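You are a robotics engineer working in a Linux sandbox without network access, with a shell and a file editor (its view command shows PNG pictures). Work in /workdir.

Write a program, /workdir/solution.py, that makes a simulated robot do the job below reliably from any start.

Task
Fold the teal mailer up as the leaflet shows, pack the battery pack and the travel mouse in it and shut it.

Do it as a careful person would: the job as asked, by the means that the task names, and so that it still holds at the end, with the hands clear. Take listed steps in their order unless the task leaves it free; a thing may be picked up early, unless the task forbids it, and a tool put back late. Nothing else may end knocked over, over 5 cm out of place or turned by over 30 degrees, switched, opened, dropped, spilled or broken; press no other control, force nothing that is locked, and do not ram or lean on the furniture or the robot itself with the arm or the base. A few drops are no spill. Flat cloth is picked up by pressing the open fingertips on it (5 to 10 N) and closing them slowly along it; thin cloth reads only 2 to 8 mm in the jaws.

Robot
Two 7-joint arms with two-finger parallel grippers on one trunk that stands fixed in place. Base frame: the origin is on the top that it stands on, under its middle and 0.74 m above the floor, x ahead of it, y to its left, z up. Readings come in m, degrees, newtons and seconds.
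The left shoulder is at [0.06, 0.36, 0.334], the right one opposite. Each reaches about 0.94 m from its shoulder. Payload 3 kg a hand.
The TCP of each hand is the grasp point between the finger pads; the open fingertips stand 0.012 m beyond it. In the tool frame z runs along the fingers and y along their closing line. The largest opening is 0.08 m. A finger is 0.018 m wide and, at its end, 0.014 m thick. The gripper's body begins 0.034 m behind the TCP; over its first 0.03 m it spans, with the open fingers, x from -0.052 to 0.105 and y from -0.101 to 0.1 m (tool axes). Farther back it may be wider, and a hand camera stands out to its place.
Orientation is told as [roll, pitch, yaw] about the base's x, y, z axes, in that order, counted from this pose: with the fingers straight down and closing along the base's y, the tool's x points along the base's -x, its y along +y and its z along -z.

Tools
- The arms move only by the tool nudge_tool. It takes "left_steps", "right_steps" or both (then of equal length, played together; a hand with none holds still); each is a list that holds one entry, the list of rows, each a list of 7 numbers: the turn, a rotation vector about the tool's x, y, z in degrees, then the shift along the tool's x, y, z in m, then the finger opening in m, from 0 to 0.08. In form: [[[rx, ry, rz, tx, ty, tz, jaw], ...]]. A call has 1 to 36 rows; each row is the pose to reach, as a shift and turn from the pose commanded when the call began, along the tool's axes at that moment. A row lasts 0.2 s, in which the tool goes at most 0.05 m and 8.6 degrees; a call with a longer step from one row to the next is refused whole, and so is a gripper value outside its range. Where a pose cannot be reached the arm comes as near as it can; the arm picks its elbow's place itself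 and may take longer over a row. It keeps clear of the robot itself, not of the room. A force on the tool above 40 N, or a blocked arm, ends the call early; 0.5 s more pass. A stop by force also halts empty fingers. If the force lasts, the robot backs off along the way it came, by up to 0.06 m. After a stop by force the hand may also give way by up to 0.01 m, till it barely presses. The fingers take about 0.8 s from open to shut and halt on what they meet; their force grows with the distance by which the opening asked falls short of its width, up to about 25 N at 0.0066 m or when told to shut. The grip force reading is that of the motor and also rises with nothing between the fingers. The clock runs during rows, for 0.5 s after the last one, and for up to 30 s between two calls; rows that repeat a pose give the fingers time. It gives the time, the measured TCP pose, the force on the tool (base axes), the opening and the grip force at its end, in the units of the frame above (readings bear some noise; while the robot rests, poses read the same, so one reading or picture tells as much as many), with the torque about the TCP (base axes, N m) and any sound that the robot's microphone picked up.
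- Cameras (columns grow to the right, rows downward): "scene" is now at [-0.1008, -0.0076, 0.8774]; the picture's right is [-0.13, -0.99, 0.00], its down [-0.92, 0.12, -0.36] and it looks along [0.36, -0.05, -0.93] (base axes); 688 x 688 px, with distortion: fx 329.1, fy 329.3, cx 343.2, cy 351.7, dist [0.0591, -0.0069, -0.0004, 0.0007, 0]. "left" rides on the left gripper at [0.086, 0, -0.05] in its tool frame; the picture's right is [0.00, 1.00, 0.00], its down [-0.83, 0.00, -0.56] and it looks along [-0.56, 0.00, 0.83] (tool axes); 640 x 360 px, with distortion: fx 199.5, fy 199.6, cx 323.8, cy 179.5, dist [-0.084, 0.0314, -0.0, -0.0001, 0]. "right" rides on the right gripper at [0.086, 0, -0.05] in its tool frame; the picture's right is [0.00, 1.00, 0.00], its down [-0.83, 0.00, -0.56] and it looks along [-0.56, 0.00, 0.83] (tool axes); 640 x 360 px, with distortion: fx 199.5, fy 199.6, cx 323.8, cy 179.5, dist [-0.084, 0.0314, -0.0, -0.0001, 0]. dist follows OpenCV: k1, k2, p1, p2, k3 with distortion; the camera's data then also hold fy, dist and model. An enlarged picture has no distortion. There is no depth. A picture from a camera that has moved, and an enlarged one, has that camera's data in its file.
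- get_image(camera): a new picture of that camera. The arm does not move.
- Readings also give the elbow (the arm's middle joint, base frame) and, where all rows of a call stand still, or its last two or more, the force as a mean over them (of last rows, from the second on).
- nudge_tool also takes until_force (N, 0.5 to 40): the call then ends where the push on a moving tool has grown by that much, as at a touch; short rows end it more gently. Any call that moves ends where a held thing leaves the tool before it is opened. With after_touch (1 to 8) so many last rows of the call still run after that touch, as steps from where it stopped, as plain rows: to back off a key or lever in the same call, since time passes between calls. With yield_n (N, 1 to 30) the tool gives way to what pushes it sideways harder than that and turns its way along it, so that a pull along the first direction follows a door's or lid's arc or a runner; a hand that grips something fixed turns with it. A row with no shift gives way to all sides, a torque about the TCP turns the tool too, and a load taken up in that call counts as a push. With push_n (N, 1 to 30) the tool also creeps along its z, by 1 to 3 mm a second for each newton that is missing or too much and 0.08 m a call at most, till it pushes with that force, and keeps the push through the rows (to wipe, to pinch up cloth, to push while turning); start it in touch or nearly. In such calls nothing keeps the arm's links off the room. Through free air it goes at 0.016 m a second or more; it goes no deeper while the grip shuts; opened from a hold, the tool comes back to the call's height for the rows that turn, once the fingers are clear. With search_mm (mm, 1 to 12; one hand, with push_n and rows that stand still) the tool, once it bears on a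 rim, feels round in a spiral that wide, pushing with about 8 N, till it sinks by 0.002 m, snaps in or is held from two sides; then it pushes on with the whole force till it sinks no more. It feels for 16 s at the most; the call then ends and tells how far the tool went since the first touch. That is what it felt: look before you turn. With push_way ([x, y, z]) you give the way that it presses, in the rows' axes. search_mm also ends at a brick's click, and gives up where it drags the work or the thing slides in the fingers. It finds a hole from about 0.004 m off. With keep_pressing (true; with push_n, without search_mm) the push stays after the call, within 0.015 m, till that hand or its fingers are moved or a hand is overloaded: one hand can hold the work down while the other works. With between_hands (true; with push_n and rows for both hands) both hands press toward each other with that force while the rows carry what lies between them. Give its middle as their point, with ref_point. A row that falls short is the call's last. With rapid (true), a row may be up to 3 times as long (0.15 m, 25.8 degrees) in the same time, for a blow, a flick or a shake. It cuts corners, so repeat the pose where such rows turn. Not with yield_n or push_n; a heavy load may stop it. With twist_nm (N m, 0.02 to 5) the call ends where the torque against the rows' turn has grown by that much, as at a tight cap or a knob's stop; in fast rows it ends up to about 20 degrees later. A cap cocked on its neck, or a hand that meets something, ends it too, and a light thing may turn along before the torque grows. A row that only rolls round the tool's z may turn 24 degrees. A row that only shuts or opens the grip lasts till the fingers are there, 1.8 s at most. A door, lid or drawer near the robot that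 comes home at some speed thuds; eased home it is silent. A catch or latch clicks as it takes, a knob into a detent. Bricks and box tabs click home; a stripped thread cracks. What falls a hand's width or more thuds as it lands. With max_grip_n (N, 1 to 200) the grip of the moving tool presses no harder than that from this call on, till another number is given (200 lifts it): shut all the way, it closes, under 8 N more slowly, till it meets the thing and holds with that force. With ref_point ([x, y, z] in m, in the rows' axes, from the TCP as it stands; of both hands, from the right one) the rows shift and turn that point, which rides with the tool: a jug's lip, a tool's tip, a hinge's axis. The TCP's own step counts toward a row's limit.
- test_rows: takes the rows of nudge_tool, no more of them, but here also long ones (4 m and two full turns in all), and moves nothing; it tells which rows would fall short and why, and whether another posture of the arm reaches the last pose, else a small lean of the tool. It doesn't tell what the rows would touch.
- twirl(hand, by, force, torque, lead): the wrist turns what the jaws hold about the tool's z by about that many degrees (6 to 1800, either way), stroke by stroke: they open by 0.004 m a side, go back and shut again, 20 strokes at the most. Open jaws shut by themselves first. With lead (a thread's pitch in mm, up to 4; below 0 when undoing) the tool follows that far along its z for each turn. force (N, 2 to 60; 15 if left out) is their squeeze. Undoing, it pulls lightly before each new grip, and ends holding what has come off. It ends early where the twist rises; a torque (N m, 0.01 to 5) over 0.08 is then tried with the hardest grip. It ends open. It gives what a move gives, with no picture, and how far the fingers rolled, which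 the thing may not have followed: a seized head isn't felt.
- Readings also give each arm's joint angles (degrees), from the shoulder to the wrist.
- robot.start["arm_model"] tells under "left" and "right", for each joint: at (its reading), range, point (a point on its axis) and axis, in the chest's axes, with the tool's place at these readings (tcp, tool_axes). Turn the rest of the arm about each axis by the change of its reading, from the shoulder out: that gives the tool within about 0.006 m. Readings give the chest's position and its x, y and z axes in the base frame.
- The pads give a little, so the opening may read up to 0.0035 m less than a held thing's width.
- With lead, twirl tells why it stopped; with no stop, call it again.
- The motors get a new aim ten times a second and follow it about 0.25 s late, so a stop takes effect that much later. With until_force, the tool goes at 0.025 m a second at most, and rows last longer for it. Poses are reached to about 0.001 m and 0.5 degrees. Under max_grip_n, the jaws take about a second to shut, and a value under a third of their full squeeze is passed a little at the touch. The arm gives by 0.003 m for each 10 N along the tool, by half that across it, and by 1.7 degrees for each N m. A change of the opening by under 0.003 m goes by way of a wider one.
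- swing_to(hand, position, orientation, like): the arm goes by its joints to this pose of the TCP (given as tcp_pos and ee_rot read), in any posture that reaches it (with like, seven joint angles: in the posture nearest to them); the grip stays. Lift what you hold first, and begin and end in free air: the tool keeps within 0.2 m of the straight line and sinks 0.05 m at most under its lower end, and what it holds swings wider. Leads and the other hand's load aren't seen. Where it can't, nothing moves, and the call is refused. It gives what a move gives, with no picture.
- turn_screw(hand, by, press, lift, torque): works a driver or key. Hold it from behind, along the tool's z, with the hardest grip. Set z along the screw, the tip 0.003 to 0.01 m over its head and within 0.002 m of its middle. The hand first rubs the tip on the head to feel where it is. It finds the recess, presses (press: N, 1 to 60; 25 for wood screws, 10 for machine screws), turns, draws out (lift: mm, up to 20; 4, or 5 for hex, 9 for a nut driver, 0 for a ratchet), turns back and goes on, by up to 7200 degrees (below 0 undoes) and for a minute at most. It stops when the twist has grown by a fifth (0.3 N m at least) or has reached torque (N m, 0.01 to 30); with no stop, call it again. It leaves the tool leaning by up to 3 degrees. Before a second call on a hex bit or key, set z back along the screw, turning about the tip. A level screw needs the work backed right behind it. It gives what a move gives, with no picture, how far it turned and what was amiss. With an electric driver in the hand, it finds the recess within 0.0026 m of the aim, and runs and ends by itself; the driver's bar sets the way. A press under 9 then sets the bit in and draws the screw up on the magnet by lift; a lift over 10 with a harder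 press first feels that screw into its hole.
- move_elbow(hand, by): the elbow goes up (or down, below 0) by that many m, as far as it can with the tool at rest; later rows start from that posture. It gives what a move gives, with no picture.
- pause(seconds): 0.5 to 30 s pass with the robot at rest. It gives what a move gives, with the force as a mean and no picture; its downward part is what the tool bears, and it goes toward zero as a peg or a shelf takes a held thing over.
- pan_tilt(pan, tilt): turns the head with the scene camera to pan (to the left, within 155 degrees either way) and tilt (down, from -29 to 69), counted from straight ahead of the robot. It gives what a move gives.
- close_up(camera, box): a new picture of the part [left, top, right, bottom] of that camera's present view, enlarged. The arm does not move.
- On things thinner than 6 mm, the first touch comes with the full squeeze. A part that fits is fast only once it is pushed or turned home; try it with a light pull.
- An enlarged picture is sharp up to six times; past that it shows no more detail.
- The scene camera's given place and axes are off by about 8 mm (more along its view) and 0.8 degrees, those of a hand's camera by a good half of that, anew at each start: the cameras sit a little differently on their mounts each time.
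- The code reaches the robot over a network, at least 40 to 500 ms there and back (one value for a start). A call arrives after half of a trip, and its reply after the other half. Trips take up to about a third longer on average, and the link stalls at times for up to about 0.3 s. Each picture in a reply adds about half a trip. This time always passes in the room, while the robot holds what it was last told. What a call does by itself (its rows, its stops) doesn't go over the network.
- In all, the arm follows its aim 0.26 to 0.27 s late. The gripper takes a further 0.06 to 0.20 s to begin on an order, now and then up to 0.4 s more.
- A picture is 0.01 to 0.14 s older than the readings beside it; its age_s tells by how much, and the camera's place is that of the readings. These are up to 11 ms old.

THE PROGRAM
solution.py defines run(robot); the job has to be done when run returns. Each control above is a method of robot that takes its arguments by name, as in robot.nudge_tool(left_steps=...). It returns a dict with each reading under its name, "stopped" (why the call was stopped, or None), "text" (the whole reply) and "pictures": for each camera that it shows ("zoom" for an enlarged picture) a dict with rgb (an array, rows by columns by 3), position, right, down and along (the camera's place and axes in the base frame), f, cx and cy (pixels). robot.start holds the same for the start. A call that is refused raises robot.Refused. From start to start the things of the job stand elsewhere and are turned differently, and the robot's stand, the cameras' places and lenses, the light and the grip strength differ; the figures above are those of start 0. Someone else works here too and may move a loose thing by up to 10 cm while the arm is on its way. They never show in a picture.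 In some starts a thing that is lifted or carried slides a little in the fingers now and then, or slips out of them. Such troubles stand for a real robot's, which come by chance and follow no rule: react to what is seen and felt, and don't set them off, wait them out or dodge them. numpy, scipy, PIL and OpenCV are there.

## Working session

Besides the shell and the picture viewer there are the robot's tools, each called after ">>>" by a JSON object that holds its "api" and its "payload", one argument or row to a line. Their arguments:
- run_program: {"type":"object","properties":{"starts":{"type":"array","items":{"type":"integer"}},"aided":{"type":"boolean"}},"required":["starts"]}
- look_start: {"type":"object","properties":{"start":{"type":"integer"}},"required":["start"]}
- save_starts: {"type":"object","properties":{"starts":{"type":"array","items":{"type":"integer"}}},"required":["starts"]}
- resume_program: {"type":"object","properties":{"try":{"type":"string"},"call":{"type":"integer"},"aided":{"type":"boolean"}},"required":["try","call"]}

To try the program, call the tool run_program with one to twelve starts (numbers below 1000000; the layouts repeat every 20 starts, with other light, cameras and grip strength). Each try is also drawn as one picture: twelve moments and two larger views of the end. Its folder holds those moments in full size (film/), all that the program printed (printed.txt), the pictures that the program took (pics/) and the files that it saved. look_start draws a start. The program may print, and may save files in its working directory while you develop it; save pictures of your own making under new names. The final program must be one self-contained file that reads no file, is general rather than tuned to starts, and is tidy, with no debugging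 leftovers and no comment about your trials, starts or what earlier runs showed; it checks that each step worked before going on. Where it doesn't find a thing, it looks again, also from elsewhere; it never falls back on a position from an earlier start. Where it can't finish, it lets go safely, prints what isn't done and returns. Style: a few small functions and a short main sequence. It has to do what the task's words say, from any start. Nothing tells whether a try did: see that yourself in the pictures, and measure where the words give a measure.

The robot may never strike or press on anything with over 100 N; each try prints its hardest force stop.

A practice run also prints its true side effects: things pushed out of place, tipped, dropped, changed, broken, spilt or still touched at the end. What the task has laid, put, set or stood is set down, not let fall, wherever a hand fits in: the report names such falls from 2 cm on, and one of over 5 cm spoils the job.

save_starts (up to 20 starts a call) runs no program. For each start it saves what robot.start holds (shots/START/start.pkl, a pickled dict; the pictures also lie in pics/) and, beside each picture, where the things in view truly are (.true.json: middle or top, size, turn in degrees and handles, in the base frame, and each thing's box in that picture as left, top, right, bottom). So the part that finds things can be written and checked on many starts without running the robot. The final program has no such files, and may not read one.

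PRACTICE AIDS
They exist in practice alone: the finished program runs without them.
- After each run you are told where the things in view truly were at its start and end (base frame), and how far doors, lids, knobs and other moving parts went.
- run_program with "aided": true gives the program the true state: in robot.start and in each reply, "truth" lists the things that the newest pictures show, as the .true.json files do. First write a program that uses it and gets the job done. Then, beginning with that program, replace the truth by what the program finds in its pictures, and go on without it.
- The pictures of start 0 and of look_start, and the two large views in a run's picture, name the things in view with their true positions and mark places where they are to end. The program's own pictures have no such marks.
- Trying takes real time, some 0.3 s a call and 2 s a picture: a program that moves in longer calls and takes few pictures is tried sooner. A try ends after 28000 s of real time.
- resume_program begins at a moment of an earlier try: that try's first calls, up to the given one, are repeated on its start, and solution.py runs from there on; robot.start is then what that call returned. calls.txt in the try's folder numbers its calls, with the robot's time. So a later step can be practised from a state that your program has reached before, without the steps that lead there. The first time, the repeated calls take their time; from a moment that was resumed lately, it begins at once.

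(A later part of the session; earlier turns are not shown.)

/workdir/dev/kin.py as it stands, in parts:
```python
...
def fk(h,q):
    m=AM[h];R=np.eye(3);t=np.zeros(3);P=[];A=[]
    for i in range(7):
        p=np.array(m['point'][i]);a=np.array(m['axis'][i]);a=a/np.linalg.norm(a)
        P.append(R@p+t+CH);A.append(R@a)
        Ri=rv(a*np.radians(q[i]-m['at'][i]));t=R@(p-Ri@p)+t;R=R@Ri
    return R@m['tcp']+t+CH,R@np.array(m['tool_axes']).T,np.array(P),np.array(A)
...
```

View /workdir/runs/060_start0/film.png

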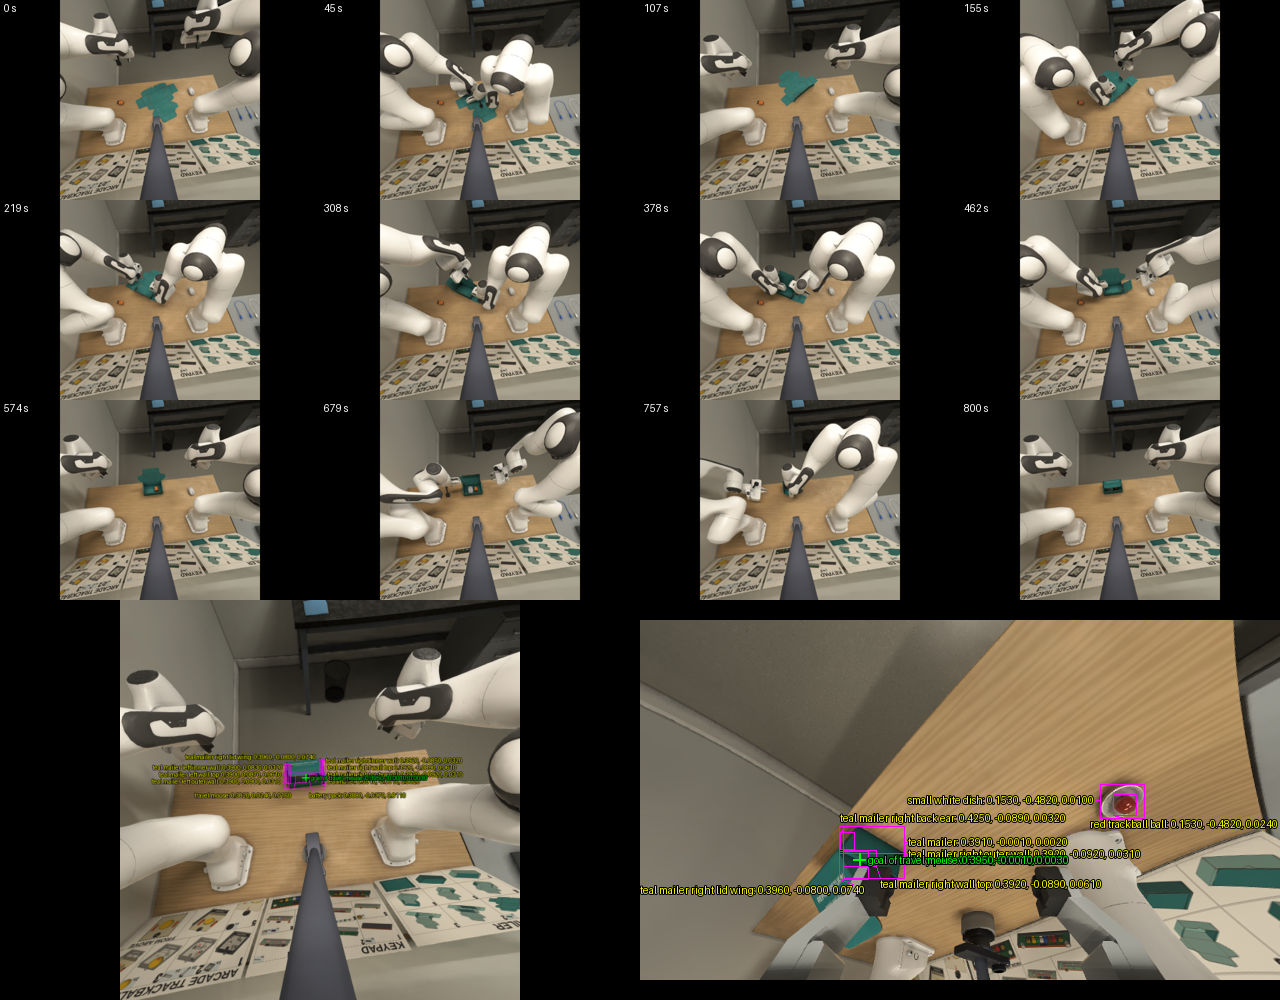

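```bash
cd /workdir
python - <<'E'
import pickle,glob,numpy as np,sys
sys.path.insert(0,'dev')
from kin import *
for run in('059_start12','060_start0'):
    out=[]
    for f in sorted(glob.glob(f'runs/{run}/p*.pkl')):
        r=pickle.load(open(f,'rb'))['reply']
        l,rr=r['left_elbow'],r['right_elbow']
        if l[1]>.385 or rr[1]<-.385: out.append(f"{f[-7:-4]} L{np.round(l,2).tolist()} R{np.round(rr,2).tolist()}")
    print(run,*out,sep='\n')
for q in ([-62,39,58,158,70,39,12],[-26,14,46,150,96,48,20]):
    print(fk('left',q)[2].round(3).tolist())
E
cat dev/top.py | head -30
```

```text
059_start12
p05 L[0.19, 0.22, 0.6] R[0.28, -0.39, 0.58]
p12 L[0.3, 0.42, 0.55] R[0.15, -0.2, 0.6]
p13 L[0.3, 0.42, 0.55] R[0.16, -0.17, 0.58]
p15 L[0.22, 0.4, 0.62] R[0.16, -0.17, 0.58]
p16 L[0.22, 0.4, 0.62] R[0.12, -0.25, 0.64]
060_start0
p18 L[0.2, 0.26, 0.61] R[0.08, -0.47, 0.64]
p19 L[0.2, 0.26, 0.61] R[0.08, -0.47, 0.64]
p20 L[0.18, 0.3, 0.63] R[0.08, -0.47, 0.64]
p21 L[0.18, 0.3, 0.63] R[0.08, -0.47, 0.64]
p41 L[0.18, 0.24, 0.61] R[-0.01, -0.39, 0.65]
p44 L[0.17, 0.23, 0.61] R[0.19, -0.39, 0.64]
p45 L[0.02, 0.47, 0.64] R[0.19, -0.39, 0.64]
p48 L[0.19, 0.39, 0.63] R[0.17, -0.23, 0.61]
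p49 L[0.19, 0.39, 0.63] R[0.03, -0.48, 0.64]
p50 L[0.23, 0.53, 0.55] R[0.23, -0.28, 0.6]
p51 L[0.23, 0.53, 0.55] R[0.2, -0.27, 0.62]
p52 L[0.23, 0.53, 0.55] R[0.17, -0.26, 0.62]
p53 L[0.23, 0.53, 0.55] R[0.17, -0.24, 0.62]
p54 L[0.23, 0.53, 0.55] R[0.18, -0.25, 0.62]
p55 L[0.18, 0.51, 0.59] R[0.2, -0.26, 0.61]
p56 L[0.18, 0.51, 0.59] R[0.18, -0.27, 0.62]
[[0.06, 0.36, 0.334], [0.06, 0.36, 0.334], [0.153, 0.536, 0.58], [0.231, 0.533, 0.552], [0.343, 0.344, 0.226], [0.343, 0.344, 0.226], [0.354, 0.272, 0.108]]
[[0.06, 0.36, 0.334], [0.06, 0.36, 0.334], [0.129, 0.394, 0.641], [0.205, 0.364, 0.627], [0.384, 0.241, 0.3], [0.384, 0.241, 0.3], [0.417, 0.185, 0.178]]
import pickle,sys,numpy as np,cv2
sys.path.insert(0,'/workdir/dev')
from rect import proj
from PIL import Image,ImageDraw
def top(p,s=.004,x=(-.25,.75),y=(-.85,.85),z=0):
    xs=np.arange(x[1],x[0],-s); ys=np.arange(y[1],y[0],-s); Y,X=np.meshgrid(ys,xs)
    uv=proj(p,np.stack([X,Y,0*X+z],-1)).astype(np.float32)
    I=Image.fromarray(cv2.remap(p['rgb'],uv[...,0],uv[...,1],cv2.INTER_LINEAR)); D=ImageDraw.Draw(I)
    for g in np.arange(-.2,.71,.1):
        D.line([(0,(x[1]-g)/s),(6,(x[1]-g)/s)],fill='red'); D.line([(I.width/2-3,(x[1]-g)/s),(I.width/2+3,(x[1]-g)/s)],fill='red'); D.text((8,(x[1]-g)/s-5),'%.1f'%g,fill='yellow')
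    for g in np.arange(-.8,.81,.2): D.line([((y[1]-g)/s,0),((y[1]-g)/s,6)],fill='red'); D.text(((y[1]-g)/s-8,7),'%.1f'%g,fill='yellow')
    return I
if __name__=='__main__':
    L=[top(pickle.load(open(f'/workdir/shots/{n}/start.pkl','rb'))['pictures']['scene']) for n in sys.argv[1:]]
    w,h=L[0].size; W=Image.new('RGB',(3*w,h*((len(L)+2)//3)))
    for i,I in enumerate(L): ImageDraw.Draw(I).text((w-30,h-14),sys.argv[1+i],fill='red'); W.paste(I,(i%3*w,i//3*h))
    W.save('/workdir/pics/m.png')
```

```bash
cd /workdir; ls; ls dev; wc -l dev/*.py
```

```text
__pycache__
dev
pics
runs
shots
show_true.py
solution.py
start0
aid.py
base.py
calls.sh
crop.py
d1.py
dry.py
e1.py
fing.py
kin.py
lib0.py
mk.sh
mock.py
mont.py
parts.py
pr.sh
r.py
r_full.py
rect.npy
rect.py
show.sh
steps.py
steps_old1.py
t1.py
top.py
   47 dev/aid.py
  198 dev/base.py
   10 dev/crop.py
    5 dev/d1.py
    8 dev/dry.py
   28 dev/e1.py
   13 dev/fing.py
   40 dev/kin.py
   95 dev/lib0.py
   54 dev/mock.py
   14 dev/mont.py
   44 dev/parts.py
    6 dev/r.py
    5 dev/r_full.py
   23 dev/rect.py
  528 dev/steps.py
  225 dev/steps_old1.py
   18 dev/t1.py
   17 dev/top.py
 1378 total
```

```bash
cd /workdir; cat dev/base.py
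```

```text
from collections import namedtuple

import cv2
import numpy as np
from scipy.spatial.transform import Rotation

X, Y, Z = np.eye(3)
MM = 0.001
HANDS = ("left", "right")
SHOULDER = {"left": np.array([0.06, 0.36, 0.334]), "right": np.array([0.06, -0.36, 0.334])}
FINGERS_DOWN = np.diag([-1.0, 1.0, -1.0])
TIP = 12.3 * MM          # fingertips beyond the TCP
HALF_WIDE = 9 * MM       # half a finger's width
FINGER = 14 * MM         # a finger's thickness
WIDE_OPEN = 0.08
GIVE = np.array([0.15, 0.15, 0.3]) * MM    # how far the arm gives per newton, in tool axes


class Trouble(Exception):
    """A step did not work out."""


def sin(deg):
    return np.sin(np.radians(deg))


def cos(deg):
    return np.cos(np.radians(deg))


def unit(v):
    return np.asarray(v, float) / np.linalg.norm(v)


def turn(axis, deg):
    return Rotation.from_rotvec(unit(axis) * np.radians(deg)).as_matrix()


def heading(v):
    return np.degrees(np.arctan2(v[1], v[0]))


def wrap(deg, middle=0.0):
    return (deg - middle + 180) % 360 - 180 + middle


def other(hand):
    return "left" if hand == "right" else "right"


def axes(wrist, camera):
    """Tool axes with the wrist that way from the fingers and the camera on that side."""
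    z = -unit(wrist)
    x = unit(camera - z * (z @ camera))
    return np.column_stack([x, np.cross(z, x), z])


def leaning(R, *leans):
    """Tool axes R tipped, in turn, towards each level direction by its angle."""
    for way, deg in leans:
        R = turn(np.cross(Z, way), deg) @ R
    return R


def placed(point, R, spot=(0, 0, TIP)):
    """The tool pose that puts a spot of the hand (tool axes) at a point."""
    return point - R @ np.asarray(spot, float), R


def standing(point, R, jaw=0.0):
    """The tool pose with the fingertips over a point and their lowest corner at its height."""
    rise = abs(R[2, 0]) * HALF_WIDE + abs(R[2, 1]) * (jaw / 2 + FINGER)
    return placed(point + Z * rise, R)


def shifted(pose, by):
    return (pose[0] + by, *pose[1:])


class Frame:
    """A place on the table with a heading; points in it are given in mm."""

    def __init__(self, origin, yaw):
        self.origin = np.array([origin[0], origin[1], 0.0])
        self.yaw = yaw
        self.R = turn(Z, yaw)
        self.x, self.y = self.R[:, 0], self.R[:, 1]

    def at(self, x, y, z=0.0):
        return self.origin + self.R @ np.array([x, y, z]) * MM

    def local(self, point):
        return (point - self.origin) @ self.R / MM

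    def side(self, hand):
        """Which way along x that hand's arm lies."""
        return np.sign(self.x[1] * SHOULDER[hand][1])


class Rig:
    """The robot, moved by poses in the base frame: (position, axes) or (position, axes, jaw)."""

    def __init__(self, robot):
        self.robot = robot
        self.now = robot.start
        self.told = {}
        self.jaw = {h: float(np.clip(self.gap(h), 0, WIDE_OPEN)) for h in HANDS}
        self.settle(*HANDS)

    def pose(self, hand):
        R = Rotation.from_euler("xyz", self.now[hand + "_ee_rot"], degrees=True).as_matrix()
        return np.array(self.now[hand + "_tcp_pos"]), R @ FINGERS_DOWN

    def force(self, hand):
        return np.array(self.now[hand + "_contact_force"])

    def gap(self, hand):
        return self.now[hand + "_finger_gap"]

    def settle(self, *hands):
        for hand in hands:
            self.told[hand] = self.pose(hand)

    def aim(self, hand):
        """The commanded pose; after a push it is worked out from how far the arm has given."""
        p, R = self.pose(hand)
        return self.told.get(hand) or (p - R @ (GIVE * (R.T @ self.force(hand))), R)

    def rows(self, hand, way, step, spin):
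        (p, R), jaw, rows = self.aim(hand), self.jaw[hand], []
        for pose in way:
            q, Q = pose[:2]
            jaw = pose[2] if len(pose) > 2 else jaw
            twist = Rotation.from_matrix(R.T @ Q).as_rotvec()
            need = max(np.linalg.norm(q - p) / step, np.degrees(np.linalg.norm(twist)) / spin)
            count = max(1, int(np.ceil(need - 1e-6)))
            for part in np.arange(1, count + 1) / count:
                rows.append((p + (q - p) * part, R @ Rotation.from_rotvec(twist * part).as_matrix(), jaw))
            p, R = q, Q
        return rows

    def move(self, ways, step=0.03, spin=8.0, push_way=None, **options):
        """Lead each hand through its poses; tells whether they got through without a stop."""
        paths = {hand: self.rows(hand, way, step, spin) for hand, way in ways.items()}
        length = max(map(len, paths.values()))
        for first in range(0, length, 36):
            call, ends = dict(options), {}
            for hand, path in paths.items():
                p, R = self.aim(hand)
                part = [path[min(i, len(path) - 1)] for i in range(first, min(first + 36, length))]
                call[hand + "_steps"] = [[[*Rotation.from_matrix(R.T @ Q).as_rotvec(degrees=True).tolist(),
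                                           *(R.T @ (q - p)).tolist(), float(jaw)] for q, Q, jaw in part]]
                ends[hand] = part[-1]
                if push_way is not None:
                    call["push_way"] = (R.T @ push_way).tolist()
            self.now = self.robot.nudge_tool(**call)
            for hand, (q, Q, self.jaw[hand]) in ends.items():
                if "push_n" in options:
                    self.told.pop(hand, None)
                elif hand in self.told:
                    self.told[hand] = q, Q
                elif np.linalg.norm(self.force(hand)) < 2.5:
                    self.settle(hand)
            if self.now["stopped"] or "out of reach" in self.now["text"]:
                self.settle(*self.told)
                return False
        return True

    def go(self, hand, *way, **options):
        return self.move({hand: way}, **options)

    def grip(self, hand, jaw, **options):
        return self.go(hand, (*self.aim(hand), jaw), **options)

    def push(self, hand, way, newtons, seconds=1.4, **options):
        return self.go(hand, *[self.aim(hand)] * round(seconds / 0.2), push_way=way, push_n=newtons, **options)

    def feel(self, hand):
        """The force on a resting hand, as a mean over a second."""
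        self.wait(1.0)
        return self.force(hand)

    def wait(self, seconds):
        self.now = self.robot.pause(seconds=seconds)

    def swing(self, hand, pose, like=None):
        p, R = pose[:2]
        rpy = Rotation.from_matrix(R @ FINGERS_DOWN).as_euler("xyz", degrees=True)
        if like is None:
            bearing = heading(p - SHOULDER[hand])
            mirror = np.sign(SHOULDER[hand][1])
            like = [-mirror * bearing, 20, 0, 150, 0, 20, wrap(mirror * (heading(-R[:, 0]) - bearing), -45)]
        self.now = self.robot.swing_to(hand=hand, position=p.tolist(), orientation=rpy.tolist(),
                                       like=[float(q) for q in like])
        self.settle(hand)
        if self.now["stopped"]:
            self.settle(*self.told)
```

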